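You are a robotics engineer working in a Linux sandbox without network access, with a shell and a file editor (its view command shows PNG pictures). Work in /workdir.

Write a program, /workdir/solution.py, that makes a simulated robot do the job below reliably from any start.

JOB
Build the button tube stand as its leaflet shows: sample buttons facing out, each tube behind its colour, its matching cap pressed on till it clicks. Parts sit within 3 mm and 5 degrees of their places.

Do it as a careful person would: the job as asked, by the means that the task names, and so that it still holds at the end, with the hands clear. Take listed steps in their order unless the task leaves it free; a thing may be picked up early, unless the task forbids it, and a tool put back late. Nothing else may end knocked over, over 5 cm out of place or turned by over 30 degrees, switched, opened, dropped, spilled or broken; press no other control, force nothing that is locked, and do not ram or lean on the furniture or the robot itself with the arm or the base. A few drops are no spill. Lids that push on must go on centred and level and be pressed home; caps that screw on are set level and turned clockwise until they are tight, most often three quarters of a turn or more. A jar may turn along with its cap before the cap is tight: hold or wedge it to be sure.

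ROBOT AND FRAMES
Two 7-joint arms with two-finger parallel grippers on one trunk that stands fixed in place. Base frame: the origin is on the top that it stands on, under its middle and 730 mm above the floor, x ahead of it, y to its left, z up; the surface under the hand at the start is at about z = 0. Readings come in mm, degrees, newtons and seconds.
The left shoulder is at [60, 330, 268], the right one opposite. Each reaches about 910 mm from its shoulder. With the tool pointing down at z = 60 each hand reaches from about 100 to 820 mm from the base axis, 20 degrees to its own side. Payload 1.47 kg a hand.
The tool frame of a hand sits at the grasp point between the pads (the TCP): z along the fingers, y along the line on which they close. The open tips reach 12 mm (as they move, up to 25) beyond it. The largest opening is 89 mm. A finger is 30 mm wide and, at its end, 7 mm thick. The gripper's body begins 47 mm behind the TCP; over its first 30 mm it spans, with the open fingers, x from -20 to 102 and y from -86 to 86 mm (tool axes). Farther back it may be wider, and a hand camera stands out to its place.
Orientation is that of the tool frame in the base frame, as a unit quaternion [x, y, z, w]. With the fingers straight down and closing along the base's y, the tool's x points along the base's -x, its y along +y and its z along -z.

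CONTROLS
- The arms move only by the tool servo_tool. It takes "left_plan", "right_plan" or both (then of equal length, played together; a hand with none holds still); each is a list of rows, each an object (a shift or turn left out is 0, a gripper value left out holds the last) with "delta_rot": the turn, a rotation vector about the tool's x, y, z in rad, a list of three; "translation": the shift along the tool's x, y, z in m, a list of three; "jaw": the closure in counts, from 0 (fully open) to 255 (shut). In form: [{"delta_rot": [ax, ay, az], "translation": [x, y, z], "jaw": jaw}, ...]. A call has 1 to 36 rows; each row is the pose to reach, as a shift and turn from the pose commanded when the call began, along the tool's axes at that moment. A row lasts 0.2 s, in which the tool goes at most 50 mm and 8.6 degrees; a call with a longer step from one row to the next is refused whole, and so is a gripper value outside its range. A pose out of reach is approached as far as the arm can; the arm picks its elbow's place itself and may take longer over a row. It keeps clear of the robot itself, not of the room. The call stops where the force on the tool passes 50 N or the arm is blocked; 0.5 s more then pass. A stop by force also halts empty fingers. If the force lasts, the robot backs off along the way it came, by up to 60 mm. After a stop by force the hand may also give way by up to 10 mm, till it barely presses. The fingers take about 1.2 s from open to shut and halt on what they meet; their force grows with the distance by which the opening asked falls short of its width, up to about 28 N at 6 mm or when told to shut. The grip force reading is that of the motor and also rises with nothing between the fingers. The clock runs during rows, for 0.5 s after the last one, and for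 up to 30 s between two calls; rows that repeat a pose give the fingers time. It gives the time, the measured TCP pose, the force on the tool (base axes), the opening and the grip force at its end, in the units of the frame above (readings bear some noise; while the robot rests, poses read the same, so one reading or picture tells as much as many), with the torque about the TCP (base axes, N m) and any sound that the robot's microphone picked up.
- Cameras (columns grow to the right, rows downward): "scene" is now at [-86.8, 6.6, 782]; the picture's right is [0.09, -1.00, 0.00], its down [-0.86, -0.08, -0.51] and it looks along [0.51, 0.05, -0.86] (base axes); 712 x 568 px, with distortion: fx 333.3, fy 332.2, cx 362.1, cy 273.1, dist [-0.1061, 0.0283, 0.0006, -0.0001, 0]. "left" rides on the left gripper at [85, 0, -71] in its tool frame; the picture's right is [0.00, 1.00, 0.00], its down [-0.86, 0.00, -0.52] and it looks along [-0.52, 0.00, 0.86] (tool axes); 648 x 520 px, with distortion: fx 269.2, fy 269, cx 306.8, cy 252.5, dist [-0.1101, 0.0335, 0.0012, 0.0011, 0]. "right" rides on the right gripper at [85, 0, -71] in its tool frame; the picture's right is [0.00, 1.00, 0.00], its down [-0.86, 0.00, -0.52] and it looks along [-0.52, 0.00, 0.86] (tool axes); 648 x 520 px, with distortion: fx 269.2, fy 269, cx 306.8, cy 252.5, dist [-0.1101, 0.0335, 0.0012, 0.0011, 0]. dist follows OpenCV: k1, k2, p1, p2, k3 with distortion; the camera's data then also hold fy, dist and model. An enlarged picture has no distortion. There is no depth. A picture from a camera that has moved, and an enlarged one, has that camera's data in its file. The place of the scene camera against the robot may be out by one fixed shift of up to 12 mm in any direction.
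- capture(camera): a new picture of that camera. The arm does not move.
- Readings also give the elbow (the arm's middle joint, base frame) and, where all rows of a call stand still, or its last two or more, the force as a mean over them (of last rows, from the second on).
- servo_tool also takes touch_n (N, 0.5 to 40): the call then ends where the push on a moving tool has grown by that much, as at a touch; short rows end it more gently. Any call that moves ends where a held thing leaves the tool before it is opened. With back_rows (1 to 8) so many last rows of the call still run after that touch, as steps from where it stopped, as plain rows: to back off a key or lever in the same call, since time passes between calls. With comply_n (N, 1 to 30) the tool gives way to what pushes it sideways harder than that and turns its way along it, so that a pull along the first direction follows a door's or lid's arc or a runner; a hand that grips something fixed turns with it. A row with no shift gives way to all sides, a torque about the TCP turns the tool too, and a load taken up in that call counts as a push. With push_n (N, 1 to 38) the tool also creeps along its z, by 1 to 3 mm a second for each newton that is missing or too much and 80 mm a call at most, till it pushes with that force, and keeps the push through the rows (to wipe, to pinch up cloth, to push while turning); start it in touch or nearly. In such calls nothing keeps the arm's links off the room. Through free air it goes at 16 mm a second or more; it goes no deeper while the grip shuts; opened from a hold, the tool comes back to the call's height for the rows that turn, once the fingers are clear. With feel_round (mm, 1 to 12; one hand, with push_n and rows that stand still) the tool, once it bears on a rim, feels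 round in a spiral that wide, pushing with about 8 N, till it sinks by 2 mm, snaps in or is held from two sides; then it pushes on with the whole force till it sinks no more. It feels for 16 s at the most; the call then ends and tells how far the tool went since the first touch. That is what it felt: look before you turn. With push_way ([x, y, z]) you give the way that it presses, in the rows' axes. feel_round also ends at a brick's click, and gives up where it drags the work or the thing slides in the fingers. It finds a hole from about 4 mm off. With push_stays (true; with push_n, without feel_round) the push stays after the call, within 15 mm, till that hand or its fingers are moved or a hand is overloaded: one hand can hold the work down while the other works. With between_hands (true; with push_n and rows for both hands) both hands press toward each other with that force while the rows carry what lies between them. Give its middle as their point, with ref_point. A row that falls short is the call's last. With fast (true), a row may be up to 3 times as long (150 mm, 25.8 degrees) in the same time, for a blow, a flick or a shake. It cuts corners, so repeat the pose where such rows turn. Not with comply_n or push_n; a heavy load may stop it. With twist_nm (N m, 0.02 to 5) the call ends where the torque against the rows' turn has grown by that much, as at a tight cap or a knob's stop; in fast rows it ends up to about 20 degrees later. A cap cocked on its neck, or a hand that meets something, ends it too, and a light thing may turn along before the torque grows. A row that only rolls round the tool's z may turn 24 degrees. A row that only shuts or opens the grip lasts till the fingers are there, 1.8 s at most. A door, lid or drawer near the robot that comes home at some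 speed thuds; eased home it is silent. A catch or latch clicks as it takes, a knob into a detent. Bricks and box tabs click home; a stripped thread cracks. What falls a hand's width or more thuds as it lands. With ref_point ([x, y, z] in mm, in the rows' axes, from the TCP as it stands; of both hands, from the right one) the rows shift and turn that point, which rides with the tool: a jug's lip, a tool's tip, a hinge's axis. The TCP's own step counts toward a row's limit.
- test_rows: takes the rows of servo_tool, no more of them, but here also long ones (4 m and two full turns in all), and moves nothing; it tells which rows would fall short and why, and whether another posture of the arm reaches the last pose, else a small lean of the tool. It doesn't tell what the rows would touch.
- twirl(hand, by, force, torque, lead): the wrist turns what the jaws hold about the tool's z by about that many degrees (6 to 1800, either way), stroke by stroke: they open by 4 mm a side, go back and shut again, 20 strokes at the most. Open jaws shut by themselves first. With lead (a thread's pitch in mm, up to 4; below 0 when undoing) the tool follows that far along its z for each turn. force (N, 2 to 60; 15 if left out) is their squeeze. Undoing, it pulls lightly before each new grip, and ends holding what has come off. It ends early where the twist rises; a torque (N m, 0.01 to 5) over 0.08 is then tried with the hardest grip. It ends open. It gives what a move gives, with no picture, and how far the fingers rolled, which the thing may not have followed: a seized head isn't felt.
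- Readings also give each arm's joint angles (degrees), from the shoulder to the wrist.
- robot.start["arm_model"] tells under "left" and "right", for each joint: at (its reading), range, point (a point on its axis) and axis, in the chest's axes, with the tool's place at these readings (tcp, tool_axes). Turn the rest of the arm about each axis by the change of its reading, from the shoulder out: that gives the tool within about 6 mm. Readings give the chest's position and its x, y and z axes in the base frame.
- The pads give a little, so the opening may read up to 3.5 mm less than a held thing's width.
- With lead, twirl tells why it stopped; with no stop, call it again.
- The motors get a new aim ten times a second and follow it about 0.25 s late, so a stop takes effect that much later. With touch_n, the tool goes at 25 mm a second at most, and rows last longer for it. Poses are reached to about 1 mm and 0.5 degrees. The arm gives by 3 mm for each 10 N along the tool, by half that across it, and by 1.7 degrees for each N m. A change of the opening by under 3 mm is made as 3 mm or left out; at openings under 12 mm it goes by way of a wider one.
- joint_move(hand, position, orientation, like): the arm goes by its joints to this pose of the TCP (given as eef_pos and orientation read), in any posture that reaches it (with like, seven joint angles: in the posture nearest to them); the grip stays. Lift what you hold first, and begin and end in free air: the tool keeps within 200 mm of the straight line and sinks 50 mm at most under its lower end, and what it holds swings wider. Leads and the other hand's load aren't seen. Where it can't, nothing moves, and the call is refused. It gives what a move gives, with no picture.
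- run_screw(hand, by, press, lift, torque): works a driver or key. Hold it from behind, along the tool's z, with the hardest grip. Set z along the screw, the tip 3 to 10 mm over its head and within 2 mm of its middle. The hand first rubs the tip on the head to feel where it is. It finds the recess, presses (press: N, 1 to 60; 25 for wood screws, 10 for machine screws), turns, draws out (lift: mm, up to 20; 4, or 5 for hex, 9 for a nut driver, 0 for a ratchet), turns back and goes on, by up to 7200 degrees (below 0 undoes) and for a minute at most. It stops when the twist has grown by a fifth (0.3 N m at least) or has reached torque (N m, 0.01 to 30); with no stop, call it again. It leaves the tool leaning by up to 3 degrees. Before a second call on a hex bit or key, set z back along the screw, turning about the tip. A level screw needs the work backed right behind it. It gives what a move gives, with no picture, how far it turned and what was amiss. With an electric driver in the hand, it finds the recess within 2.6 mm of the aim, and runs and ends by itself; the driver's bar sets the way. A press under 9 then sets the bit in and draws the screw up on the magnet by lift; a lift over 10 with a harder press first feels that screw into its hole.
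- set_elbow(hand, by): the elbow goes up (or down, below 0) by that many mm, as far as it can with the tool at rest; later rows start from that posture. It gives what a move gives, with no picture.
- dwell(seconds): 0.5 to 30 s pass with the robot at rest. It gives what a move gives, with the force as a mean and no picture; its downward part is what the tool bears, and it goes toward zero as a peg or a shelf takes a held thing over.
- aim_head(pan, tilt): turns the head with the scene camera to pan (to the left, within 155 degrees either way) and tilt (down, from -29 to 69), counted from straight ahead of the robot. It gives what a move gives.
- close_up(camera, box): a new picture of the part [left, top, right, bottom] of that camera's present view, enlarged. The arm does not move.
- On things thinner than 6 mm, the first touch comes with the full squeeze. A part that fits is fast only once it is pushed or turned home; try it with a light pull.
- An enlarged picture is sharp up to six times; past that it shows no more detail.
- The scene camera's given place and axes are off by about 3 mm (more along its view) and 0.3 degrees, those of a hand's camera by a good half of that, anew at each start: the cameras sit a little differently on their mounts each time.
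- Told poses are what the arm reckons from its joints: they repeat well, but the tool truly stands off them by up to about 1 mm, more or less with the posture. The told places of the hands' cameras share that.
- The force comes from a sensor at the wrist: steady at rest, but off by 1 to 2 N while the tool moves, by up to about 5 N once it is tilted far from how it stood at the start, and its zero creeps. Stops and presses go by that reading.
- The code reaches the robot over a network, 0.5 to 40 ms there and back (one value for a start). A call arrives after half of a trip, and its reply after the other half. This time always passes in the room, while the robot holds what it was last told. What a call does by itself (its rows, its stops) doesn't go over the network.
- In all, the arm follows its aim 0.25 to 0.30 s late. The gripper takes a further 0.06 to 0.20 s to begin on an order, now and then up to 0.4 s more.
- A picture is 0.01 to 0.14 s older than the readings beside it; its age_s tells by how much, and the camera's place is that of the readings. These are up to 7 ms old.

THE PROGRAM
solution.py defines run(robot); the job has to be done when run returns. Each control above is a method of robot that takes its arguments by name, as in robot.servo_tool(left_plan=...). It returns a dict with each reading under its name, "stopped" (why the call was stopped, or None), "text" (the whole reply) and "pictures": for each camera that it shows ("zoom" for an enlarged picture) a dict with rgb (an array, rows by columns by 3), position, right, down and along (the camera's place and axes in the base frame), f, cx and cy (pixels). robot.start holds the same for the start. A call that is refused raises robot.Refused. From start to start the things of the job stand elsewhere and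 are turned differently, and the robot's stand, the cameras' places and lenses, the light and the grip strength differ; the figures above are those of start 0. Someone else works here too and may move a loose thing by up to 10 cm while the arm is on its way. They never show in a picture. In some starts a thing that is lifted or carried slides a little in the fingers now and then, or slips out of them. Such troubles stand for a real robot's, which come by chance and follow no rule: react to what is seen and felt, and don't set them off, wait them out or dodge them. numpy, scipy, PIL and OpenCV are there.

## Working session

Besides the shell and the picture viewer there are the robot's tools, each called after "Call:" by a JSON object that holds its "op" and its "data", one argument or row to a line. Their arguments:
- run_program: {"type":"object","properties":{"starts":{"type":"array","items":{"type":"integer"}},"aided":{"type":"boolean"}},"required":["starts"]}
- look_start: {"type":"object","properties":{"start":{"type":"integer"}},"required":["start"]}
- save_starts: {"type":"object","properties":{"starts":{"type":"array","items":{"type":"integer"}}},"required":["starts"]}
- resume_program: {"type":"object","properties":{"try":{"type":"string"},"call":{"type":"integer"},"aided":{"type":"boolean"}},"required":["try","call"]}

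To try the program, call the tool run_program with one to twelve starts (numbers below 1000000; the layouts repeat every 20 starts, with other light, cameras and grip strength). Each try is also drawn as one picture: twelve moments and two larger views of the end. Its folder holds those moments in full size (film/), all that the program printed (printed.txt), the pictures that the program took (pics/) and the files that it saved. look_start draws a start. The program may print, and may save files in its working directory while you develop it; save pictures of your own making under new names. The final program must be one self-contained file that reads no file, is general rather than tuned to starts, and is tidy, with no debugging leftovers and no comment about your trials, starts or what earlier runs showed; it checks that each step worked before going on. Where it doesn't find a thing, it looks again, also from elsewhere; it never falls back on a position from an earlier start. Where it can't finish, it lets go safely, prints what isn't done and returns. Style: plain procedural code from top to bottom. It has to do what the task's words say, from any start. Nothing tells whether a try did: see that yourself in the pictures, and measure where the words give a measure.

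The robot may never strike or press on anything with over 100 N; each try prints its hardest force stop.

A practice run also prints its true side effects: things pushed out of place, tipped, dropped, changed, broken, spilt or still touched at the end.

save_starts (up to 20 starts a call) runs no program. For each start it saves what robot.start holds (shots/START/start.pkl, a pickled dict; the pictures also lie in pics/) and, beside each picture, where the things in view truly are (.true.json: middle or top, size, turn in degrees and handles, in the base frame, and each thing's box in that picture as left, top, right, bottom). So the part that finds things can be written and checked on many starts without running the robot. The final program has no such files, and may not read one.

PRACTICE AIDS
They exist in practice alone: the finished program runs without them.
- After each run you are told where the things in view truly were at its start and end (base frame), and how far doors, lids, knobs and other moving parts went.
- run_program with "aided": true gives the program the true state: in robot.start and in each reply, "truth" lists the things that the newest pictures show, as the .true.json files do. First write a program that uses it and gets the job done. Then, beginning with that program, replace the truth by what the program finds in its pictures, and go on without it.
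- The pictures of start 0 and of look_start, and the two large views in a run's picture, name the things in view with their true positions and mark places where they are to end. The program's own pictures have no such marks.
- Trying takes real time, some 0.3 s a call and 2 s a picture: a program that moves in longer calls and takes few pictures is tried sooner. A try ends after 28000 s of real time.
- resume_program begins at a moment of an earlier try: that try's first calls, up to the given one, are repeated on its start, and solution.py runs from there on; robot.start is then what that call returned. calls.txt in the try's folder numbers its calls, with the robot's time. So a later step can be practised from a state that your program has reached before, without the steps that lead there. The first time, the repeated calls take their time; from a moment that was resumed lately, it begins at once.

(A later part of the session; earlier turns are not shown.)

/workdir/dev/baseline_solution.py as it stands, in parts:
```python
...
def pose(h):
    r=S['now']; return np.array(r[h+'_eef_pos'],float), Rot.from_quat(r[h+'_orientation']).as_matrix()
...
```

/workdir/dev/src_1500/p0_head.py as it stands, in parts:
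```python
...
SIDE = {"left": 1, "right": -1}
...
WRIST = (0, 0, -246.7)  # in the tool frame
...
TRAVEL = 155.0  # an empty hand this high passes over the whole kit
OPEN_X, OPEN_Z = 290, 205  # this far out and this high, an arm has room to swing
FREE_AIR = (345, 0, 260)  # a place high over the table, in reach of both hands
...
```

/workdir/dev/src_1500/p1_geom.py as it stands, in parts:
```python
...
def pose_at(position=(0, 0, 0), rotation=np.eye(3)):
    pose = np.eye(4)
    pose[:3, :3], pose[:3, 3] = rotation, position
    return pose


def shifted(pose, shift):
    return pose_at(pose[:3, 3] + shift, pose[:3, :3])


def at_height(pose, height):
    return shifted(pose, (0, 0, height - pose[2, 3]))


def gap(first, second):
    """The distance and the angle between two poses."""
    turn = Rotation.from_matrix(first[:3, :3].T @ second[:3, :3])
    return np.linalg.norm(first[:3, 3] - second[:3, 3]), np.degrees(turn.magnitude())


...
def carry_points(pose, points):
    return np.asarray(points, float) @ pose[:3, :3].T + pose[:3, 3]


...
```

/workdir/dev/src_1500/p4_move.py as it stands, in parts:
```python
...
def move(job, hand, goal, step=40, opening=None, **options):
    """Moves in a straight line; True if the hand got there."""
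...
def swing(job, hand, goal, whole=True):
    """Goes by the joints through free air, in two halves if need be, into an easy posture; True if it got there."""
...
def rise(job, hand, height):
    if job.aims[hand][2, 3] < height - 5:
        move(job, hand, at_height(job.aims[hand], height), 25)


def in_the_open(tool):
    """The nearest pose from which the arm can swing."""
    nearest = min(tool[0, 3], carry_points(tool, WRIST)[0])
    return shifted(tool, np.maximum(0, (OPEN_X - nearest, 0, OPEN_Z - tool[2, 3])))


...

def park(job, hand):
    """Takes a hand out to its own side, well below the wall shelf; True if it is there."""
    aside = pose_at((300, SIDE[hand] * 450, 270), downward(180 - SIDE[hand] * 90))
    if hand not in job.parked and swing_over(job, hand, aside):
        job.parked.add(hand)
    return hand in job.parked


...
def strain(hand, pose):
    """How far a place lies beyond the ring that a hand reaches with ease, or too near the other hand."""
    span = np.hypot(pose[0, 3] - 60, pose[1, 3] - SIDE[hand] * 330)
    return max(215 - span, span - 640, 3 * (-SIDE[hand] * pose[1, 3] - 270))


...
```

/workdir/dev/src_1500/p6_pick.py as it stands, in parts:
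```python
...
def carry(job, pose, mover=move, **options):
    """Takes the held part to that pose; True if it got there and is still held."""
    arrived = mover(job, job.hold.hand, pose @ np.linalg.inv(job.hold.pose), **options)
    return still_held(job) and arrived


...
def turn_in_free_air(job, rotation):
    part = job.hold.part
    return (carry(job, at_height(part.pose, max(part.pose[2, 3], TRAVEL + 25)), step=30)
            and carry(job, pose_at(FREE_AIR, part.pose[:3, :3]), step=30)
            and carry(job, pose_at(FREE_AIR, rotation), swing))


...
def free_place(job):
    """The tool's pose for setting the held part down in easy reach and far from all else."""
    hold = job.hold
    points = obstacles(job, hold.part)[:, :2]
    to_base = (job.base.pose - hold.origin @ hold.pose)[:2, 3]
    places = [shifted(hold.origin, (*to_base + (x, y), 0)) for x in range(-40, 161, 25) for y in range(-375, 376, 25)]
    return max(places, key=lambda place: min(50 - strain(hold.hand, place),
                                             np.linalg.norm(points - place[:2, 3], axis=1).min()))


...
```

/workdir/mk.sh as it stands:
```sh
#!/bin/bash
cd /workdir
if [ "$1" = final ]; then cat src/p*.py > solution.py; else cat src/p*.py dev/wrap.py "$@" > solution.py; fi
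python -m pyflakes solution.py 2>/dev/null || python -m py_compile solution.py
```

```bash
cd /workdir && f(){ cut -c1-215 | sed 's/F \[[^]]*\]//'; }; awk '/DROP/{c++} c==1' runs/051_start63/log.txt | grep -v "pic .*relocate" | sed -n 18,50p | f; echo; echo ==== 55; awk '/DROP/{c++} c==1' runs/051_start55/log.txt | grep -v "pic .*relocate" | sed -n 16,48p | f
```

```text
   !! relocate end piece True
   !! found_in_seat end piece False
   grip (False, np.float64(66.0), np.float64(0.0), np.float64(-28.5))
   grip (False, np.float64(66.0), np.float64(5.6), np.float64(6.1))
  43 l 112.6 joint at [300.  224.7 204.9] hd 96.5 ln 0.2  w 88.8 J [ 24 -42   0 156   0  66 -60]   
  44 l 113.8 servo at [300.  225.2 154.8] hd 96.5 ln 0.3  w 42.0 J [ 24 -38   0 163   0  56 -60]   
  45 l 115.2 servo at [300.  225.7 134.5] hd 96.5 ln 0.2  w 42.0 J [ 24 -36   0 165   0  51 -60] {'touch_n': 6}  
   pic 46 014_end_piece_pick_left
   track pink tube sup 0.69 moved [-0.35 -0.63  0.  ] err [-0.17 -0.01  0.  ] yaw 0.00 tilt 0.0/0
  47 l 116.5 servo at [300.2 225.5 134.9] hd 96.5 ln 0.3  w 42.0 J [ 24 -36   0 165   0  51 -60]   
  48 l 118.5 servo at [299.9 225.1 100.4] hd 96.5 ln 0.3  w 42.0 J [ 24 -30   0 168   0  43 -60] {'touch_n': 6}  
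  49 l 119.6 servo at [299.9 225.1 100.4] hd 96.5 ln 0.3  w 27.6 J [ 24 -30   0 168   0  43 -60]   
  50 l 120.6 servo at [299.2 225.1 139.6] hd 96.5 ln 0.3  w 27.6 J [ 24 -36   0 164   0  53 -60]   
  51 l 121.4 servo at [300.5 226.1 139.5] hd 96.6 ln 0.3  w 27.6 J [ 24 -36   0 164   0  52 -60]   
  52 l 123.9 servo at [300.8 225.8 100.3] hd 96.5 ln 0.3  w 27.6 J [ 24 -30  -1 168   0  43 -60] {'touch_n': 5} stopped in row 3 (left hand): the force on the tool changed by as much 
  53 l 124.8 servo at [300.8 225.8 100.2] hd 96.5 ln 0.3  w 42.4 J [ 24 -30  -1 168   0  43 -60]   
  54 l 126.0 servo at [300.5 226.  145.2] hd 96.5 ln 0.3  w 42.4 J [ 24 -37  -1 164   0  54 -60]   
   !! make_room True
   !! take end piece False
  55 l 127.2 servo at [300.7 225.9 205.2] hd 96.5 ln 0.3  w 42.4 J [ 24 -42  -1 156   0  66 -60]   
  56 l 129.0 joint at [300.2 450.1 270.4] hd 90.2 ln 0.3  w 42.4 J [ -27  -42    1  146    0   77 -117]   
  57 r 133.2 joint at [289.5   2.  219.8] hd 180.3 ln 0.3  w 88.0 J [ 52 -12   3 131   0  61  55]   
  58 r 133.9 servo at [280.2   1.3 219.5] hd 179.8 ln 0.3  w 88.0 J [ 52 -13   4 132   1  61  56]   
   pic 59 015_end_piece_build_in_right
   track base sup 0.95 moved [ 0.    0.12 -0.  ] no truth
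  60 r 137.3 servo at [230.4 227.9 219.9] hd 269.5 ln 0.3  w 88.0 J [ 63  23  12  89  -5  69 -13]   
  62 r 140.4 servo at [262.9 192.7 220.3] hd 179.7 ln 0.3  w 88.0 J [68 18  1 96  0 67 69]   
  64 r 143.6 servo at [229.4 158.3 219.8] hd 89.8 ln 0.1  w 88.0 J [ 75   9  -5 107   1  64 160]   
  66 r 144.8 servo at [290.7 158.8 219.9] hd 90.0 ln 0.2  w 88.0 J [ 71  14  -7 101   2  65 154]   
  67 r 150.8 joint at [ 300.5 -449.5  269.8] hd 269.8 ln 0.2  w 88.0 J [ -27  -42    1  146    1   77 -117]   
   search end piece merit 0.51 (array([228.5 , 193.9 ,  28.62]), array([63.54, -0.27, -6.05])) err [-0.5  -0.1  -1.38] yaw -0.05 tilt 63.5/63
   !! relocate end piece True
   !! found_in_seat end piece False

==== 55
  41 l 91.8 joint at [300.4 450.  269.9] hd 90.1 ln 0.3  w 88.3 J [ -28  -42    1  146    1   77 -117]   
   search end piece merit 0.61 (array([ 220.93, -207.88,   22.15]), array([ 102.9 ,    0.34, -179.64])) err [0.93 0.12 0.15] yaw 0.36 tilt 102.9/103
   !! relocate end piece True
   !! found_in_seat end piece False
   grip (False, np.float64(66.0), np.float64(8.0), np.float64(8.6))
  43 l 115.0 joint at [ 292.3 -232.9  204.6] hd 90.3 ln 2.4  w 88.3 J [ 66  30   2  79  -3  73 -20]   
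  44 l 117.0 servo at [ 220.4 -233.5  154.7] hd 90.3 ln 2.4  w 66.6 J [ 71  28   5  92  -4  63 -13]   
  45 l 120.5 servo at [ 220.8 -233.7   83.5] hd 90.3 ln 2.4  w 66.6 J [ 72  33   3  96  -3  54 -13] {'touch_n': 6}  
   pic 46 014_end_piece_pick_left
   track end piece sup 0.81 moved [-0.44  0.87 -0.05] err [0.49 0.99 0.1 ] yaw 0.04 tilt 103.0/103
  47 l 121.5 servo at [ 220.3 -232.1   83.5] hd 89.8 ln 1.8  w 66.6 J [ 72  32   3  97  -3  53 -14]   
  48 l 123.5 servo at [ 220.6 -231.3   48.5] hd 89.8 ln 1.8  w 66.6 J [ 72  35   3  98  -4  48 -13] {'touch_n': 6}  
  49 l 125.5 servo at [ 220.5 -231.    48.7] hd 89.8 ln 1.8  w 51.8 J [ 72  35   3  98  -4  48 -13]   
   by_top False
  50 l 127.3 servo at [ 220.4 -231.3  190.1] hd 89.8 ln 1.7  w 51.8 J [ 70  25   5  90  -3  67 -14]   
   !! hand_over False
   !! take end piece False
  51 l 128.8 servo at [ 221.  -230.8  112. ] hd 89.8 ln 1.8  w 51.8 J [ 72  30   3  96  -3  56 -14]   
  52 l 129.6 servo at [ 220.9 -230.8  112.2] hd 89.8 ln 1.8  w 51.8 J [ 72  30   3  96  -3  56 -14]   
  53 l 133.1 servo at [ 221.1 -230.9   48.8] hd 89.8 ln 1.8  w 51.8 J [ 72  35   3  98  -4  48 -13] {'touch_n': 5} stopped in row 4 (left hand): the force on the tool changed by as much 
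  54 l 134.2 servo at [ 221.1 -230.9   48.7] hd 89.8 ln 1.8  w 65.9 J [ 72  35   3  98  -4  48 -13]   
  55 l 135.4 servo at [ 219.8 -231.6   93.8] hd 89.8 ln 1.8  w 65.9 J [ 71  31   4  97  -4  54 -13]   
  56 l 136.7 servo at [ 220.2 -231.9  154.8] hd 89.8 ln 1.8  w 65.9 J [ 71  27   4  93  -3  62 -14]   
  57 l 139.7 servo at [279.7  -0.1 219.4] hd 180.3 ln 0.5  w 88.0 J [ 61 -13  -5 132  -1  61  57]   
   pic 58 015_end_piece_build_in_left
   track base sup 0.93 moved [ 0.23 -0.01 -0.  ] no truth
  59 l 143.2 servo at [ 232.6 -227.2  219. ] hd 95.5 ln 0.2  w 88.0 J [ 71  23   2  89  -1  69 -11]   
  61 l 146.1 servo at [ 256.3 -206.7  219.8] hd 180.3 ln 0.3  w 88.0 J [77 20 -8 92  3 68 68]   
  63 l 149.2 servo at [ 230.5 -171.   220.3] hd 269.8 ln 0.3  w 88.0 J [ 89  12 -19 104   4  64 158]   
  65 l 150.4 servo at [ 290.2 -171.8  220.6] hd 269.7 ln 0.1  w 88.0 J [ 83  17 -20  98   6  66 151]   
  66 l 156.4 joint at [299.7 450.1 270.3] hd 90.2 ln 0.3  w 88.0 J [ -27  -43    1  146    0   77 -117]   
   search end piece merit 0.61 (array([ 221.53, -207.79,   22.29]), array([103.87,  -0.15, 179.85])) err [0.53 0.21 0.29] yaw -0.15 tilt 103.9/103
   !! relocate end piece True
```

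```bash
cd /workdir && f(){ cut -c1-215 | sed 's/F \[[^]]*\]//'; }; grep -B12 -A12 -m1 REFUSED runs/051_start57/log.txt | f; echo ==== 58;  grep -B8 -A8 -m1 REFUSED runs/051_start58/log.txt | f
```

```text
  221 r 598.5 joint at [ 300.4 -449.8  270.1] hd 269.8 ln 0.2  w 87.6 J [ -28  -42    1  146    1   77 -117]   
  222 l 601.1 joint at [ 289.7 -210.4  220.1] hd 89.9 ln 0.2  w 26.0 J [ 66  23   2  88  -1  69 -22]   
  223 l 602.4 servo at [ 229.6 -209.7  220. ] hd 89.8 ln 0.3  w 88.0 J [ 69  19   4  94  -2  67 -16]   
   pic 224 057_end_piece_relocate_left
  225 l 605.4 servo at [ 248.7 -174.8  219.8] hd 180.5 ln 0.2  w 88.0 J [ 74  13  -5 102   1  65  69]   
   pic 226 058_end_piece_relocate_left
  227 l 608.4 servo at [ 230.2 -139.7  220.5] hd 270.0 ln 0.3  w 88.0 J [ 78   6  -9 111   1  63 159]   
   pic 228 059_end_piece_relocate_left
  229 l 609.6 servo at [ 290.4 -139.6  219.9] hd 269.8 ln 0.4  w 88.0 J [ 79  11 -16 105   4  65 151]   
  230 l 615.6 joint at [300.  449.8 270.4] hd 90.2 ln 0.4  w 88.0 J [ -27  -42    0  145    0   77 -117]   
   pic 231 060_end_piece_relocate_scene
   search end piece merit 0.61 (array([ 223.93, -276.82,   24.01]), array([103.31,  -1.96,   9.23])) err [-0.07  0.18  1.01] yaw 9.23 tilt 103.3/104
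   REFUSED joint_move it found no way there; nothing moved
  232 l 638.5 joint at [294.9  47.5 243.6] hd 179.7 ln 0.2  w 88.0 J [ 50 -20   0 135   0  66  50]   
   REFUSED joint_move it found no way there; nothing moved
  233 l 641.0 joint at [294.5  47.5 243.3] hd 89.9 ln 0.3  w 88.0 J [ 51 -20   0 135   0  66 -40]   
   REFUSED joint_move it found no way there; nothing moved
   pic 234 061_end_piece_relocate_left
  235 l 644.0 servo at [ 258.3 -277.2  219.9] hd 180.1 ln 0.3  w 88.0 J [66 36 10 69 -6 76 75]   
   pic 236 062_end_piece_relocate_left
  237 l 647.0 servo at [ 231.9 -244.2  219.9] hd 264.1 ln 0.3  w 88.0 J [ 76  26  -3  84   1  70 157]   
   pic 238 063_end_piece_relocate_left
  239 l 648.2 servo at [ 290.6 -244.5  220.1] hd 263.8 ln 0.2  w 88.0 J [ 71  30  -4  78   2  72 151]   
  240 l 654.1 joint at [299.9 449.7 269.6] hd 90.3 ln 0.3  w 88.0 J [ -28  -42    1  146    1   77 -117]   
   pic 241 064_end_piece_relocate_scene
==== 58
  150 l 349.3 servo at [ 297.5 -252.3  220.1] hd 179.9 ln 0.3  w 88.7 J [ 77  33 -14  74   8  74  63]   
   pic 151 034_end_piece_relocate_left
  152 l 352.3 servo at [ 262.4 -216.9  220. ] hd 270.2 ln 0.1  w 88.7 J [ 91  24 -27  89  11  69 153]   
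   pic 153 035_end_piece_relocate_left
  154 l 353.3 servo at [ 289.8 -217.5  220.3] hd 270.0 ln 0.1  w 88.7 J [ 90  27 -29  85  13  71 149]   
  155 l 359.2 joint at [299.8 450.  269.6] hd 90.2 ln 0.2  w 88.7 J [ -28  -42    1  146    1   77 -117]   
   pic 156 036_end_piece_relocate_scene
   search end piece merit 0.48 (array([ 190.89, -283.44,   30.5 ]), array([179.99,  56.58,  -2.75])) err [-0.11 -0.44 -0.5 ] yaw 0.25 tilt 123.4/123
   REFUSED joint_move it found no way there; nothing moved
  157 l 383.7 joint at [294.6  44.3 243.4] hd 180.1 ln 0.1  w 88.7 J [ 50 -20   1 134   0  66  50]   
   REFUSED joint_move it found no way there; nothing moved
  158 l 386.2 joint at [294.3  44.4 243. ] hd 90.0 ln 0.1  w 88.7 J [ 52 -20  -2 134   0  66 -39]   
   REFUSED joint_move it found no way there; nothing moved
   pic 159 037_end_piece_relocate_left
  160 l 389.2 servo at [ 230.4 -283.5  220.5] hd 180.3 ln 0.2  w 88.7 J [68 35 10 70 -6 75 78]   
   pic 161 038_end_piece_relocate_left
  162 l 392.1 servo at [ 230.  -254.   219.8] hd 255.5 ln 0.1  w 88.7 J [ 75  28  -2  81   1  71 149]   
```

```bash
cd /workdir && python - <<'E'
def sub(f,a,b):
    s=open(f).read(); assert s.count(a)==1,(f,a,s.count(a)); open(f,'w').write(s.replace(a,b))
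f='src/p6_pick.py'
sub(f,'''    """The tool's pose for setting the held part down in easy reach and far from all else."""''','''    """The tool's pose for setting the held part down in easy reach, far from all else and from where it stood."""''')
sub(f,'''    return max(places, key=lambda place: min(50 - strain(hold.hand, place),
''','''    return max(places, key=lambda place: min(50 - strain(hold.hand, place), gap(place, hold.origin)[0] / 3,
''')
sub(f,'''    return (carry(job, at_height(part.pose, max(part.pose[2, 3], TRAVEL + 25)), step=30)
            and carry(job, pose_at(FREE_AIR, part.pose[:3, :3]), step=30)
''','''    carry(job, at_height(part.pose, max(part.pose[2, 3], TRAVEL + 25)), step=30)
    return (job.hold is not None and part.pose[2, 3] > TRAVEL - 25
            and carry(job, pose_at(FREE_AIR, part.pose[:3, :3]), step=30)
''')
f='src/p4_move.py'
s=open(f).read(); a=s.index('def in_the_open'); b=s.index('def park')
s=s[:a]+'''def in_the_open(hand, tool):
    """The nearest pose from which the arm can swing."""
    nearest = min(tool[0, 3], carry_points(tool, WRIST)[0])
    shift = np.maximum(0, (OPEN_X - nearest, -SIDE[hand] * tool[1, 3] - OPEN_Y, OPEN_Z - tool[2, 3]))
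    return shifted(tool, shift * (1, SIDE[hand], 1))


def swing_over(job, hand, goal):
    """Takes an empty hand up into the open and swings it to the goal; True if it got there."""
    if (in_the_open(hand, job.aims[hand]) - job.aims[hand])[:2, 3].any():
        rise(job, hand, TRAVEL)
    if gap(job.aims[hand], in_the_open(hand, job.aims[hand]))[0] > 5:
        move(job, hand, in_the_open(hand, job.aims[hand]), 25)
    return swing(job, hand, in_the_open(hand, goal))


'''+s[b:]
open(f,'w').write(s)
sub('src/p0_head.py','''OPEN_X, OPEN_Z = 290, 205  # this far out and this high, an arm has room to swing''','''OPEN_X, OPEN_Y, OPEN_Z = 290, 215, 205  # an arm has room to swing this far out, up to this far across, and this high''')
E
awk 'length>120{print FILENAME": "FNR}' src/*.py; grep -n "in_the_open" src/*.py
# how far across do swings begin or end in normal runs?
cat runs/049_start*/log.txt | grep -E "^ +[0-9]+ [lr] .* joint at" | sed 's/[][]/ /g' | awk '{y=($2=="l")?-$7:$7; if(y>190) print $2,$6,$7,$8}' | sort | uniq -c | sort -k4 -n | head -30
```

```text
src/p4_move.py:128:def in_the_open(hand, tool):
src/p4_move.py:137:    if (in_the_open(hand, job.aims[hand]) - job.aims[hand])[:2, 3].any():
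src/p4_move.py:139:    if gap(job.aims[hand], in_the_open(hand, job.aims[hand]))[0] > 5:
src/p4_move.py:140:        move(job, hand, in_the_open(hand, job.aims[hand]), 25)
src/p4_move.py:141:    return swing(job, hand, in_the_open(hand, goal))
      1 l 289.5 -246.2 204.8
      1 l 289.7 -245.1 204.6
      1 l 289.8 -245.1 204.9
      1 l 289.4 -245. 205.1
      1 l 289.7 -244.6 204.3
      1 r 289.8 245.6 204.4
      1 r 290.1 245.8 204.7
      1 r 289.1 245.9 205.1
      1 r 289.8 246.6 205.2
      1 r 289.4 247.1 205.
```

```bash
cd /workdir && ./mk.sh dev/drop.py dev/xB.py && tail -4 solution.py | cut -c1-200
```

```text
_new_job=new_job
def new_job(robot):
    job=_new_job(robot); r=np.random.default_rng(int(abs(robot.start['left_eef_pos'][0]*131+job.mounts['left'][1]*1e4)))
    _D.update(drops=[int(i) for i in r.choice(range(5,12),4,replace=False)]+[12,13],until=13,cap=1700,range=(1,18)); return job
```

Call:
{"op": "run_program", "data": {
  "starts": [77,78,79,80,81,82,83,84],
  "aided": true
}}

```text
start 77: the program ran to its end; ended at 1575 s after 769 calls; force stops 0; side effects: none; picture: runs/052_start77/film.png
truly, at the start (base frame, mm): holed plate middle [355.0, 0.0, 26.0], turned -90.0 degrees; sample strip middle [438.0, 0.0, 31.0], turned -90.0 degrees; end piece middle [220.0, 245.0, 45.0], turned -90.0 degrees; end piece middle [220.0, -245.0, 45.0], turned -90.0 degrees; orange button tube middle [365.0, 295.0, 54.0], turned -90.0 degrees; pink button tube middle [300.0, 225.0, 54.0], turned -90.0 degrees; purple button tube middle [430.0, 295.0, 54.0], turned -90.0 degrees; blue button tube middle [300.0, 365.0, 54.0], turned -90.0 degrees; teal button tube middle [365.0, 365.0, 54.0], turned -90.0 degrees; white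 button tube middle [300.0, 295.0, 54.0], turned -90.0 degrees; black button tube middle [365.0, 225.0, 54.0], turned -90.0 degrees; orange tube cap middle [300.0, -295.0, 19.0], turned -90.0 degrees; pink tube cap middle [365.0, -365.0, 19.0], turned -90.0 degrees; purple tube cap middle [365.0, -225.0, 19.0], turned -90.0 degrees; blue tube cap middle [430.0, -295.0, 19.0], turned -90.0 degrees; teal tube cap middle [300.0, -225.0, 19.0], turned -90.0 degrees
truly, at the end (base frame, mm): holed plate middle [256.0, -3.0, 78.0], turned -90.0 degrees; sample strip middle [207.0, -4.0, 41.0], turned -90.0 degrees; end piece middle [255.0, 150.0, 56.0], turned -90.0 degrees; end piece middle [256.0, -156.0, 56.0], turned -90.0 degrees; orange button tube middle [256.0, 117.0, 64.0], turned -54.0 degrees; pink button tube middle [256.0, 76.0, 64.0], turned -96.0 degrees; purple button tube middle [256.0, 36.0, 64.0], turned -130.0 degrees; blue button tube middle [256.0, -3.0, 64.0], turned -90.0 degrees; teal button tube middle [255.0, -43.0, 64.0], turned -102.0 degrees; white button tube middle [255.0, -84.0, 64.0], turned -76.0 degrees; black button tube middle [489.0, -4.0, 14.0], turned -180.0 degrees; orange tube cap middle [300.0, -295.0, 19.0], turned -90.0 degrees; pink tube cap middle [365.0, -365.0, 19.0], turned -90.0 degrees; purple tube cap middle [256.0, 36.0, 107.0], turned -91.0 degrees; blue tube cap middle [256.0, -3.0, 107.0], turned 164.0 degrees; teal tube cap middle [300.0, -225.0, 19.0], turned -90.0 degrees
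FAILED black tube

start 78: the program ran to its end; ended at 1161 s after 581 calls; force stops 0; side effects: none; picture: runs/052_start78/film.png
truly, at the start (base frame, mm): holed plate middle [405.0, -100.0, 26.0], turned -90.0 degrees; sample strip middle [488.0, -100.0, 31.0], turned -90.0 degrees; end piece middle [270.0, 145.0, 45.0], turned -90.0 degrees; end piece middle [270.0, -345.0, 45.0], turned -90.0 degrees; orange button tube middle [415.0, 195.0, 54.0], turned -90.0 degrees; pink button tube middle [350.0, 125.0, 54.0], turned -90.0 degrees; purple button tube middle [480.0, 195.0, 54.0], turned -90.0 degrees; blue button tube middle [350.0, 265.0, 54.0], turned -90.0 degrees; teal button tube middle [415.0, 265.0, 54.0], turned -90.0 degrees; white button tube middle [350.0, 195.0, 54.0], turned -90.0 degrees; black button tube middle [415.0, 125.0, 54.0], turned -90.0 degrees; orange tube cap middle [350.0, -395.0, 19.0], turned -90.0 degrees; pink tube cap middle [415.0, -465.0, 19.0], turned -90.0 degrees; purple tube cap middle [415.0, -325.0, 19.0], turned -90.0 degrees; blue tube cap middle [480.0, -395.0, 19.0], turned -90.0 degrees; teal tube cap middle [350.0, -325.0, 19.0], turned -90.0 degrees
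truly, at the end (base frame, mm): holed plate middle [305.0, -104.0, 78.0], turned -90.0 degrees; sample strip middle [256.0, -105.0, 41.0], turned -90.0 degrees; end piece middle [304.0, 49.0, 56.0], turned -89.0 degrees; end piece middle [305.0, -257.0, 56.0], turned -90.0 degrees; orange button tube middle [305.0, 16.0, 64.0], turned -99.0 degrees; pink button tube middle [305.0, -24.0, 64.0], turned -97.0 degrees; purple button tube middle [305.0, -64.0, 64.0], turned -105.0 degrees; blue button tube middle [305.0, -104.0, 64.0], turned 91.0 degrees; teal button tube middle [305.0, -143.0, 64.0], turned -96.0 degrees; white button tube middle [305.0, -184.0, 64.0], turned -85.0 degrees; black button tube middle [305.0, -224.0, 64.0], turned -93.0 degrees; orange tube cap middle [350.0, -395.0, 19.0], turned -90.0 degrees; pink tube cap middle [415.0, -465.0, 19.0], turned -90.0 degrees; purple tube cap middle [305.0, -64.0, 107.0], turned 168.0 degrees; blue tube cap middle [305.0, -104.0, 107.0], turned -139.0 degrees; teal tube cap middle [350.0, -325.0, 19.0], turned -90.0 degrees

start 79: the program ran to its end; ended at 1218 s after 646 calls; force stops 0; side effects: none; picture: runs/052_start79/film.png
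truly, at the start (base frame, mm): holed plate middle [355.0, 0.0, 26.0], turned -90.0 degrees; sample strip middle [438.0, 0.0, 31.0], turned -90.0 degrees; end piece middle [220.0, 245.0, 45.0], turned -90.0 degrees; end piece middle [220.0, -245.0, 45.0], turned -90.0 degrees; orange button tube middle [365.0, 295.0, 54.0], turned -90.0 degrees; pink button tube middle [300.0, 225.0, 54.0], turned -90.0 degrees; purple button tube middle [430.0, 295.0, 54.0], turned -90.0 degrees; blue button tube middle [300.0, 365.0, 54.0], turned -90.0 degrees; teal button tube middle [382.0, 379.0, 54.0], turned -146.0 degrees; white button tube middle [300.0, 295.0, 54.0], turned -90.0 degrees; black button tube middle [365.0, 225.0, 54.0], turned -90.0 degrees; orange tube cap middle [300.0, -295.0, 19.0], turned -90.0 degrees; pink tube cap middle [365.0, -365.0, 19.0], turned -90.0 degrees; purple tube cap middle [381.0, -215.0, 19.0], turned 171.0 degrees; blue tube cap middle [449.0, -278.0, 19.0], turned -117.0 degrees; teal tube cap middle [300.0, -225.0, 19.0], turned -90.0 degrees
truly, at the end (base frame, mm): holed plate middle [253.0, -4.0, 78.0], turned -90.0 degrees; sample strip middle [205.0, -5.0, 41.0], turned -90.0 degrees; end piece middle [252.0, 149.0, 56.0], turned -90.0 degrees; end piece middle [254.0, -157.0, 56.0], turned -90.0 degrees; orange button tube middle [253.0, 116.0, 64.0], turned -91.0 degrees; pink button tube middle [253.0, 76.0, 64.0], turned 145.0 degrees; purple button tube middle [252.0, 36.0, 64.0], turned -101.0 degrees; blue button tube middle [253.0, -4.0, 64.0], turned -169.0 degrees; teal button tube middle [254.0, -44.0, 64.0], turned -123.0 degrees; white button tube middle [253.0, -85.0, 64.0], turned -95.0 degrees; black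 button tube middle [254.0, -124.0, 64.0], turned -157.0 degrees; orange tube cap middle [300.0, -295.0, 19.0], turned -90.0 degrees; pink tube cap middle [365.0, -365.0, 19.0], turned -90.0 degrees; purple tube cap middle [252.0, 36.0, 107.0], turned 148.0 degrees; blue tube cap middle [253.0, -4.0, 107.0], turned -126.0 degrees; teal tube cap middle [300.0, -225.0, 19.0], turned -90.0 degrees

start 80: the program ran to its end; ended at 960 s after 604 calls; force stops 0; side effects: pressed on wall left with the arm or base; picture: runs/052_start80/film.png
truly, at the start (base frame, mm): holed plate middle [355.0, 0.0, 26.0], turned -90.0 degrees; sample strip middle [438.0, 0.0, 31.0], turned -90.0 degrees; end piece middle [220.0, 245.0, 45.0], turned -90.0 degrees; end piece middle [220.0, -245.0, 45.0], turned -90.0 degrees; orange button tube middle [365.0, 295.0, 54.0], turned -90.0 degrees; pink button tube middle [300.0, 225.0, 54.0], turned -90.0 degrees; purple button tube middle [430.0, 295.0, 54.0], turned -90.0 degrees; blue button tube middle [300.0, 365.0, 54.0], turned -90.0 degrees; teal button tube middle [365.0, 365.0, 54.0], turned -90.0 degrees; white button tube middle [300.0, 295.0, 54.0], turned -90.0 degrees; black button tube middle [365.0, 225.0, 54.0], turned -90.0 degrees; orange tube cap middle [300.0, -295.0, 19.0], turned -90.0 degrees; pink tube cap middle [384.0, -365.0, 19.0], turned 150.0 degrees; purple tube cap middle [365.0, -225.0, 19.0], turned -90.0 degrees; blue tube cap middle [433.0, -277.0, 19.0], turned 91.0 degrees; teal tube cap middle [300.0, -225.0, 19.0], turned -90.0 degrees
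truly, at the end (base frame, mm): holed plate middle [253.0, -4.0, 78.0], turned -90.0 degrees; sample strip middle [204.0, -5.0, 41.0], turned -90.0 degrees; end piece middle [252.0, 149.0, 56.0], turned -90.0 degrees; end piece middle [253.0, -157.0, 56.0], turned -90.0 degrees; orange button tube middle [253.0, 116.0, 64.0], turned -67.0 degrees; pink button tube middle [253.0, 75.0, 64.0], turned -100.0 degrees; purple button tube middle [252.0, 36.0, 64.0], turned -90.0 degrees; blue button tube middle [253.0, -4.0, 64.0], turned -97.0 degrees; teal button tube middle [253.0, -45.0, 64.0], turned -55.0 degrees; white button tube middle [254.0, -84.0, 64.0], turned 18.0 degrees; black button tube middle [253.0, -125.0, 64.0], turned -91.0 degrees; orange tube cap middle [300.0, -295.0, 19.0], turned -90.0 degrees; pink tube cap middle [384.0, -365.0, 19.0], turned 150.0 degrees; purple tube cap middle [365.0, -225.0, 19.0], turned -90.0 degrees; blue tube cap middle [408.0, -30.0, 19.0], turned 107.0 degrees; teal tube cap middle [300.0, -225.0, 19.0], turned -90.0 degrees
FAILED blue cap
FAILED purple cap

start 81: the program ran to its end; ended at 1085 s after 599 calls; force stops 0; side effects: pressed on wall left with the arm or base; picture: runs/052_start81/film.png
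truly, at the start (base frame, mm): holed plate middle [405.0, 50.0, 26.0], turned -90.0 degrees; sample strip middle [488.0, 50.0, 31.0], turned -90.0 degrees; end piece middle [270.0, 295.0, 45.0], turned -90.0 degrees; end piece middle [270.0, -195.0, 45.0], turned -90.0 degrees; orange button tube middle [415.0, 345.0, 54.0], turned -90.0 degrees; pink button tube middle [350.0, 275.0, 54.0], turned -90.0 degrees; purple button tube middle [480.0, 345.0, 54.0], turned -90.0 degrees; blue button tube middle [350.0, 415.0, 54.0], turned -90.0 degrees; teal button tube middle [415.0, 415.0, 54.0], turned -90.0 degrees; white button tube middle [350.0, 345.0, 54.0], turned -90.0 degrees; black button tube middle [415.0, 275.0, 54.0], turned -90.0 degrees; orange tube cap middle [350.0, -245.0, 19.0], turned -90.0 degrees; pink tube cap middle [415.0, -315.0, 19.0], turned -90.0 degrees; purple tube cap middle [398.0, -168.0, 19.0], turned -81.0 degrees; blue tube cap middle [480.0, -245.0, 19.0], turned -90.0 degrees; teal tube cap middle [350.0, -175.0, 19.0], turned -90.0 degrees
truly, at the end (base frame, mm): holed plate middle [302.0, 45.0, 78.0], turned -90.0 degrees; sample strip middle [253.0, 44.0, 41.0], turned -90.0 degrees; end piece middle [301.0, 198.0, 56.0], turned -90.0 degrees; end piece middle [302.0, -108.0, 56.0], turned -90.0 degrees; orange button tube middle [301.0, 165.0, 64.0], turned -96.0 degrees; pink button tube middle [302.0, 124.0, 64.0], turned -98.0 degrees; purple button tube middle [302.0, 84.0, 64.0], turned -110.0 degrees; blue button tube middle [301.0, 44.0, 64.0], turned -103.0 degrees; teal button tube middle [301.0, 5.0, 64.0], turned -91.0 degrees; white button tube middle [301.0, -35.0, 64.0], turned -13.0 degrees; black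 button tube middle [302.0, -75.0, 64.0], turned 105.0 degrees; orange tube cap middle [350.0, -245.0, 19.0], turned -90.0 degrees; pink tube cap middle [415.0, -315.0, 19.0], turned -90.0 degrees; purple tube cap middle [302.0, 84.0, 107.0], turned 179.0 degrees; blue tube cap middle [301.0, 44.0, 107.0], turned -175.0 degrees; teal tube cap middle [350.0, -175.0, 19.0], turned -90.0 degrees

start 82: the program ran to its end; ended at 892 s after 500 calls; force stops 0; side effects: none; picture: runs/052_start82/film.png
truly, at the start (base frame, mm): holed plate middle [355.0, 0.0, 26.0], turned -90.0 degrees; sample strip middle [438.0, 0.0, 31.0], turned -90.0 degrees; end piece middle [220.0, 245.0, 45.0], turned -90.0 degrees; end piece middle [220.0, -245.0, 45.0], turned -90.0 degrees; orange button tube middle [365.0, 295.0, 54.0], turned -90.0 degrees; pink button tube middle [300.0, 225.0, 54.0], turned -90.0 degrees; purple button tube middle [430.0, 295.0, 54.0], turned -90.0 degrees; blue button tube middle [300.0, 365.0, 54.0], turned -90.0 degrees; teal button tube middle [365.0, 365.0, 54.0], turned -90.0 degrees; white button tube middle [300.0, 295.0, 54.0], turned -90.0 degrees; black button tube middle [365.0, 225.0, 54.0], turned -90.0 degrees; orange tube cap middle [319.0, -309.0, 19.0], turned 88.0 degrees; pink tube cap middle [365.0, -365.0, 19.0], turned -90.0 degrees; purple tube cap middle [365.0, -225.0, 19.0], turned -90.0 degrees; blue tube cap middle [441.0, -290.0, 19.0], turned 115.0 degrees; teal tube cap middle [300.0, -225.0, 19.0], turned -90.0 degrees
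truly, at the end (base frame, mm): holed plate middle [252.0, -5.0, 78.0], turned -90.0 degrees; sample strip middle [203.0, -6.0, 41.0], turned -90.0 degrees; end piece middle [252.0, 148.0, 56.0], turned -90.0 degrees; end piece middle [252.0, -158.0, 56.0], turned -90.0 degrees; orange button tube middle [252.0, 115.0, 64.0], turned -96.0 degrees; pink button tube middle [252.0, 75.0, 64.0], turned -69.0 degrees; purple button tube middle [252.0, 34.0, 64.0], turned -103.0 degrees; blue button tube middle [252.0, -6.0, 64.0], turned -93.0 degrees; teal button tube middle [252.0, -45.0, 64.0], turned -82.0 degrees; white button tube middle [251.0, -85.0, 64.0], turned 13.0 degrees; black button tube middle [252.0, -125.0, 64.0], turned -93.0 degrees; orange tube cap middle [319.0, -309.0, 19.0], turned 88.0 degrees; pink tube cap middle [365.0, -365.0, 19.0], turned -90.0 degrees; purple tube cap middle [252.0, 34.0, 107.0], turned -148.0 degrees; blue tube cap middle [252.0, -6.0, 107.0], turned 17.0 degrees; teal tube cap middle [300.0, -225.0, 19.0], turned -90.0 degrees

start 83: the program ran to its end; ended at 1232 s after 641 calls; force stops 0; side effects: none; picture: runs/052_start83/film.png
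truly, at the start (base frame, mm): holed plate middle [355.0, 0.0, 26.0], turned -90.0 degrees; sample strip middle [438.0, 0.0, 31.0], turned -90.0 degrees; end piece middle [220.0, 245.0, 45.0], turned -90.0 degrees; end piece middle [220.0, -245.0, 45.0], turned -90.0 degrees; orange button tube middle [365.0, 295.0, 54.0], turned -90.0 degrees; pink button tube middle [300.0, 225.0, 54.0], turned -90.0 degrees; purple button tube middle [430.0, 295.0, 54.0], turned -90.0 degrees; blue button tube middle [300.0, 365.0, 54.0], turned -90.0 degrees; teal button tube middle [365.0, 365.0, 54.0], turned -90.0 degrees; white button tube middle [300.0, 295.0, 54.0], turned -90.0 degrees; black button tube middle [365.0, 225.0, 54.0], turned -90.0 degrees; orange tube cap middle [300.0, -295.0, 19.0], turned -90.0 degrees; pink tube cap middle [365.0, -365.0, 19.0], turned -90.0 degrees; purple tube cap middle [365.0, -225.0, 19.0], turned -90.0 degrees; blue tube cap middle [430.0, -295.0, 19.0], turned -90.0 degrees; teal tube cap middle [286.0, -207.0, 19.0], turned -18.0 degrees
truly, at the end (base frame, mm): holed plate middle [253.0, -5.0, 78.0], turned -90.0 degrees; sample strip middle [204.0, -6.0, 41.0], turned -90.0 degrees; end piece middle [252.0, 148.0, 56.0], turned -90.0 degrees; end piece middle [252.0, -158.0, 56.0], turned -90.0 degrees; orange button tube middle [253.0, 115.0, 64.0], turned -100.0 degrees; pink button tube middle [252.0, 75.0, 64.0], turned -134.0 degrees; purple button tube middle [252.0, 34.0, 64.0], turned -98.0 degrees; blue button tube middle [252.0, -5.0, 64.0], turned 28.0 degrees; teal button tube middle [253.0, -44.0, 64.0], turned 11.0 degrees; white button tube middle [253.0, -86.0, 64.0], turned -98.0 degrees; black button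 tube middle [252.0, -125.0, 64.0], turned -63.0 degrees; orange tube cap middle [300.0, -295.0, 19.0], turned -90.0 degrees; pink tube cap middle [365.0, -365.0, 19.0], turned -90.0 degrees; purple tube cap middle [252.0, 34.0, 107.0], turned -105.0 degrees; blue tube cap middle [252.0, -5.0, 107.0], turned -165.0 degrees; teal tube cap middle [286.0, -207.0, 19.0], turned -18.0 degrees

start 84: the program ran to its end; ended at 1367 s after 651 calls; force stops 0; side effects: none; picture: runs/052_start84/film.png
truly, at the start (base frame, mm): holed plate middle [355.0, 0.0, 26.0], turned -90.0 degrees; sample strip middle [438.0, 0.0, 31.0], turned -90.0 degrees; end piece middle [220.0, 245.0, 45.0], turned -90.0 degrees; end piece middle [220.0, -245.0, 45.0], turned -90.0 degrees; orange button tube middle [365.0, 295.0, 54.0], turned -90.0 degrees; pink button tube middle [300.0, 225.0, 54.0], turned -90.0 degrees; purple button tube middle [430.0, 295.0, 54.0], turned -90.0 degrees; blue button tube middle [300.0, 365.0, 54.0], turned -90.0 degrees; teal button tube middle [365.0, 365.0, 54.0], turned -90.0 degrees; white button tube middle [300.0, 295.0, 54.0], turned -90.0 degrees; black button tube middle [365.0, 225.0, 54.0], turned -90.0 degrees; orange tube cap middle [300.0, -295.0, 19.0], turned -90.0 degrees; pink tube cap middle [365.0, -365.0, 19.0], turned -90.0 degrees; purple tube cap middle [365.0, -211.0, 19.0], turned 109.0 degrees; blue tube cap middle [430.0, -295.0, 19.0], turned -90.0 degrees; teal tube cap middle [300.0, -225.0, 19.0], turned -90.0 degrees
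truly, at the end (base frame, mm): holed plate middle [253.0, -3.0, 78.0], turned -90.0 degrees; sample strip middle [204.0, -5.0, 41.0], turned -90.0 degrees; end piece middle [252.0, 149.0, 56.0], turned -90.0 degrees; end piece middle [254.0, -157.0, 56.0], turned -90.0 degrees; orange button tube middle [489.0, -3.0, 14.0], turned -180.0 degrees; pink button tube middle [252.0, 76.0, 64.0], turned -95.0 degrees; purple button tube middle [252.0, 36.0, 64.0], turned -97.0 degrees; blue button tube middle [252.0, -4.0, 64.0], turned 12.0 degrees; teal button tube middle [254.0, -44.0, 64.0], turned 53.0 degrees; white button tube middle [254.0, -84.0, 64.0], turned -90.0 degrees; black button tube middle [254.0, -124.0, 64.0], turned -95.0 degrees; orange tube cap middle [300.0, -295.0, 19.0], turned -90.0 degrees; pink tube cap middle [365.0, -365.0, 19.0], turned -90.0 degrees; purple tube cap middle [252.0, 36.0, 107.0], turned 10.0 degrees; blue tube cap middle [252.0, -4.0, 107.0], turned -119.0 degrees; teal tube cap middle [300.0, -225.0, 19.0], turned -90.0 degrees
FAILED orange tube
```

```bash
cd /workdir && python dev/lg.py runs/052_start* | cut -c1-700
```

```text
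#### runs/052_start77
blue tube: RIM OK
purple tube: DROP x S0.35@[343,169,23] e[0,1,0] t90.0/90 HO:True OK
orange tube: DROP x S0.55@[362,163,23] e[0,0,0] t90.0/90 S0.47@[364,164,23] e[2,1,0] t90.0/90 HO:True HO:True OK
black tube: DROP x S0.38@[482,-9,16] e[-3,1,-3] t89.2/90 S0.49@[484,-9,13] e[-1,1,-6] t88.6/90 DRAG S0.38@[486,-6,23] e[-2,3,9] t90.0/90 DRAG S0.45@[488,-6,21] e[0,0,7] t90.0/90 DRAG S0.39@[486,-5,23] e[-4,-1,9] t90.0/90 DRAG S0.40@[486,-4,21] e[-3,0,7] t89.9/90 DRAG S0.46@[488,-4,19] e[-1,-2,5] t89.4/90 DRAG S0.37@[487,1,23] e[-1,1,9] t90.0/90 DRAG S0.28@[487,0,22] e[-1,2,8] t90.0/90 S0.39@[485,-1,15] e[-3,1,1] t95.6/90 S0.44@[488,1,21] e[0,3,7] t90.4/90 DRAG S0.26@[486,14,45] e[-3,18,31] t28.7/90 S0.34@[483,1,23] e[-6,5,9] t90.0/90 S0.27@[334,259,44] e[-155,263,30] t51.9/90 S0.28@[3,-15,34] e[-486,-11,20] t119.6/90 S0.26@[38,-18,60] e[-451,-14,46] t48.8/90
white tube: DROP x S0.53@[399,75,23] e[0,0,0] t90.0/90 S0.46@[400,77,23] e[1,2,0] t90.0/90 HO:True HO:True <<REFUSd>> OK
blue cap: DROP x S0.73@[323,22,19] e[-1,1,0] t0.0/0 OK
purple cap: DROP x S0.71@[368,-224,19] e[-1,1,0] t0.0/0 notrack:cap PICKFAIL S0.76@[373,-130,19] e[0,1,0] t0.0/0 S0.73@[373,-130,19] e[0,1,0] t0.0/0 OK
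#### runs/052_start78
end piece: RIM OK
blue tube: DROP x S0.61@[425,66,23] e[3,1,0] t90.0/90 S0.64@[423,66,23] e[1,1,0] t90.0/90 HO:True HO:True <<REFUSd>> OK
purple tube: DROP x S0.51@[479,197,54] e[1,2,0] t0.0/0 OK
orange tube: DROP x S0.54@[416,196,54] e[0,1,0] t0.0/0 OK
white tube: DROP x S0.55@[416,194,23] e[0,1,0] t90.0/90 HO:True HO:True OK
blue cap: DROP x S0.71@[482,-392,19] e[0,1,0] t0.0/0 notrack:cap PICKFAIL S0.69@[472,-327,19] e[0,1,0] t0.0/0 OK
purple cap: DROP x S0.66@[363,-22,19] e[1,1,0] t0.0/0 DRAG S0.63@[364,-24,19] e[-1,2,0] t0.2/0 DRAG S0.64@[369,-29,19] e[0,1,0] t0.0/0 DRAG S0.68@[371,-31,18] e[0,1,-1] t0.2/0 DRAG S0.65@[375,-35,19] e[1,1,0] t0.0/0 DRAG S0.66@[378,-39,19] e[1,1,0] t0.0/0 OK
#### runs/052_start79
blue tube: DROP x S0.50@[302,322,54] e[0,0,0] t0.0/0 S0.49@[302,323,54] e[0,1,0] t0.0/0 DRAG S0.58@[301,322,54] e[-1,0,0] t1.0/0 DRAG S0.59@[301,322,55] e[0,0,1] t1.1/0 DRAG S0.59@[302,322,54] e[-1,0,0] t0.6/0 DRAG S0.58@[302,321,54] e[0,0,0] t1.1/0 DRAG S0.54@[338,338,23] e[0,-1,0] t90.0/90 HO:False S0.61@[369,139,23] e[1,1,0] t90.0/90 HO:True HO:True OK
pink tube: DROP x S0.65@[381,167,23] e[3,1,0] t90.0/90 S0.60@[378,166,23] e[0,0,0] t90.0/90 HO:True HO:True OK
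black tube: DROP x S0.52@[322,-54,54] e[1,0,0] t0.0/0 x S0.57@[320,-53,54] e[-1,0,0] t0.0/0 OK
teal tube: DROP x S0.56@[435,412,23] e[0,0,0] t90.0/90 HO:True HO:True OK
blue cap: DROP x S0.76@[450,-278,19] e[0,0,0] t0.0/0 OK
purple cap: DROP x S0.71@[355,-104,30] e[0,0,-1] t1.3/0 OK
#### runs/052_start80
pink tube: DROP x S0.56@[298,223,54] e[0,-1,0] t0.0/0 OK
orange tube: DROP x S0.45@[364,185,23] e[-1,-1,0] t90.0/90 S0.42@[366,185,23] e[1,-1,0] t90.0/90 ROOM S0.58@[366,185,22] e[1,-1,-1] t89.3/90 HO:True HO:True OK
white tube: DROP x S0.54@[333,309,25] e[-1,-3,2] t89.0/90 S0.55@[335,312,23] e[1,0,0] t90.0/90 HO:True OK
teal tube: DROP x S0.61@[436,381,23] e[2,-1,0] t90.0/90 HO:True HO:True OK
blue cap: DROP x S0.73@[366,-42,20] e[0,-2,1] t180.0/180 <<471 rstopped in row 3 (right hand): the arm was blocked (upper ar>> <<472 rstopped in row 2 (right hand): the arm was blocked (upper ar>> <<473 rstopped (right hand): the arm was blocked (upper arm on some>> HO:True <<REFUSd>> <<REFUSd>> <<REFUSd>> x <<477 rstopped (right hand): the arm was blocked (upper arm on some>> <<REFUSd>> <<REFUSd>> <<REFUSd>> <<483 rstopped (right hand): the arm was blocked (upper arm on some>> <<485 rstopped (right hand): the arm was blocked (upper arm on some>> <<487 rstopped (right hand): the arm was blocked (upper arm on some>> <<489 rstopped (right hand): the arm was blocked (upper arm on some>> <<491 l
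purple cap: <<547 rstopped (right hand): the arm was blocked (upper arm on some>> PICKFAIL <<548 rstopped (right hand): the arm was blocked (upper arm on some>> notrack:plate <<550 rstopped (right hand): the arm was blocked (upper arm on some>> <<552 rstopped (right hand): the arm was blocked (upper arm on some>> <<554 rstopped (right hand): the arm was blocked (upper arm on some>> <<556 rstopped (right hand): the arm was blocked (upper arm on some>> S0.21@[196,-5,21] e? tNone <<558 rstopped (right hand): the arm was blocked (upper arm on some>> <<560 rstopped (right hand): the arm was blocked (upper arm on some>> <<562 rstopped in row 2 (right hand): the arm was blocked (upper ar>> <<564 rs
#### runs/052_start81
blue tube: DROP x S0.60@[352,404,54] e[1,0,0] t0.0/0 S0.56@[352,404,54] e[1,0,0] t0.0/0 OK
purple tube: SLIP x S0.54@[405,203,54] e[0,0,0] t0.0/0 OK
orange tube: DROP x S0.47@[415,345,55] e[0,0,1] t0.2/0 OK
black tube: DROP x S0.62@[429,54,23] e[1,0,0] t90.0/90 S0.57@[430,54,23] e[2,0,0] t90.0/90 HO:True <<300 rstopped (right hand): the arm was blocked (forearm on someth>> HO:False S0.63@[449,44,50] e[0,0,-4] t179.3/180 HO:True <<REFUSd>> OK
white tube: DROP x S0.42@[352,375,25] e[0,1,2] t95.4/90 S0.41@[353,374,23] e[1,0,0] t91.8/90 HO:True OK
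blue cap: DROP x S0.75@[446,-156,19] e[-1,0,0] t0.0/0 OK
purple cap: DROP x S0.68@[429,127,26] e[3,-2,0] t90.0/90 S0.73@[427,128,26] e[1,-1,0] t90.0/90 DRAG S0.71@[393,124,20] e[0,-1,1] t180.0/180 DRAG S0.69@[408,99,20] e[0,0,1] t180.0/180 HO:True <<REFUSd>> OK
#### runs/052_start82
end piece: RIM OK
blue tube: DROP x S0.59@[300,365,54] e[0,0,0] t0.0/0 OK
pink tube: DROP x S0.61@[346,256,23] e[1,1,0] t90.0/90 HO:True OK
black tube: notrack:tube PICKFAIL S0.57@[442,179,23] e[2,0,0] t90.0/90 S0.56@[443,179,23] e[3,0,0] t90.0/90 HO:True OK
white tube: DROP x S0.39@[359,16,23] e[2,-1,0] t90.0/90 HO:True HO:True <<REFUSd>> OK
teal tube: DROP x S0.63@[317,392,23] e[2,-1,0] t90.0/90 HO:True OK
blue cap: DROP x S0.74@[348,-52,19] e[0,0,0] t0.0/0 OK
purple cap: DROP x S0.69@[359,-227,19] e[0,-1,0] t0.0/0 OK
#### runs/052_start83
blue tube: DROP x S0.58@[305,96,23] e[1,0,0] t90.0/90 DRAG S0.58@[307,118,23] e[1,-3,0] t90.0/90 DRAG S0.58@[307,145,23] e[1,-2,0] t90.0/90 DRAG S0.61@[326,159,23] e[1,0,0] t90.0/90 HO:True HO:True OK
purple tube: SLIP x S0.52@[431,296,54] e[0,0,0] t0.0/0 OK
pink tube: DROP x S0.62@[351,206,23] e[4,0,0] t90.0/90 S0.61@[347,206,23] e[0,0,0] t90.0/90 HO:True OK
orange tube: DROP x S0.50@[365,296,54] e[0,0,0] t0.0/0 OK
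black tube: notrack:tube PICKFAIL S0.56@[341,276,23] e[0,0,0] t90.0/90 HO:True OK
teal tube: DROP x S0.65@[378,31,23] e[1,0,0] t90.0/90 S0.62@[378,31,23] e[1,0,0] t90.0/90 HO:True HO:True <<REFUSd>> OK
blue cap: DROP x S0.76@[429,-294,19] e[0,1,0] t0.0/0 notrack:cap PICKFAIL S0.77@[410,-363,19] e[0,1,0] t0.0/0 S0.75@[410,-363,19] e[0,1,0] t0.0/0 OK
purple cap: DROP x S0.72@[366,-224,19] e[0,0,0] t0.0/0 OK
#### runs/052_start84
blue tube: DROP x S0.56@[331,206,23] e[1,2,0] t90.0/90 S0.53@[331,205,23] e[1,1,0] t90.0/90 HO:True OK
orange tube: DROP x S0.34@[485,-2,23] e[-2,2,8] t90.0/90 S0.48@[489,-2,18] e[2,2,3] t88.9/90 DRAG S0.56@[489,-2,16] e[0,1,2] t87.6/90 DRAG S0.57@[490,-2,15] e[1,0,1] t87.8/90 DRAG S0.53@[489,-1,15] e[1,-1,1] t88.2/90 DRAG S0.54@[489,0,16] e[1,-1,2] t87.7/90 DRAG S0.51@[489,0,15] e[1,1,1] t88.0/90 DRAG S0.55@[489,1,15] e[1,-2,1] t87.6/90 DRAG S0.51@[489,1,15] e[1,1,1] t87.3/90 DRAG S0.43@[492,-2,13] e[1,0,-1] t89.5/90 DRAG S0.45@[491,-6,16] e[2,-3,2] t88.9/90
black tube: DROP x S0.70@[369,229,54] e[0,0,0] t0.0/0 OK
teal tube: DROP x S0.66@[375,137,23] e[-1,0,0] t90.0/90 S0.67@[376,137,23] e[0,0,0] t90.0/90 HO:True OK
blue cap: DROP x S0.76@[411,-241,19] e[0,0,0] t0.0/0 OK
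purple cap: DROP x S0.69@[322,71,19] e[0,0,0] t0.0/0 S0.68@[322,71,19] e[0,0,0] t0.0/0 DRAG S0.70@[326,62,19] e[0,1,0] t0.0/0 OK
```

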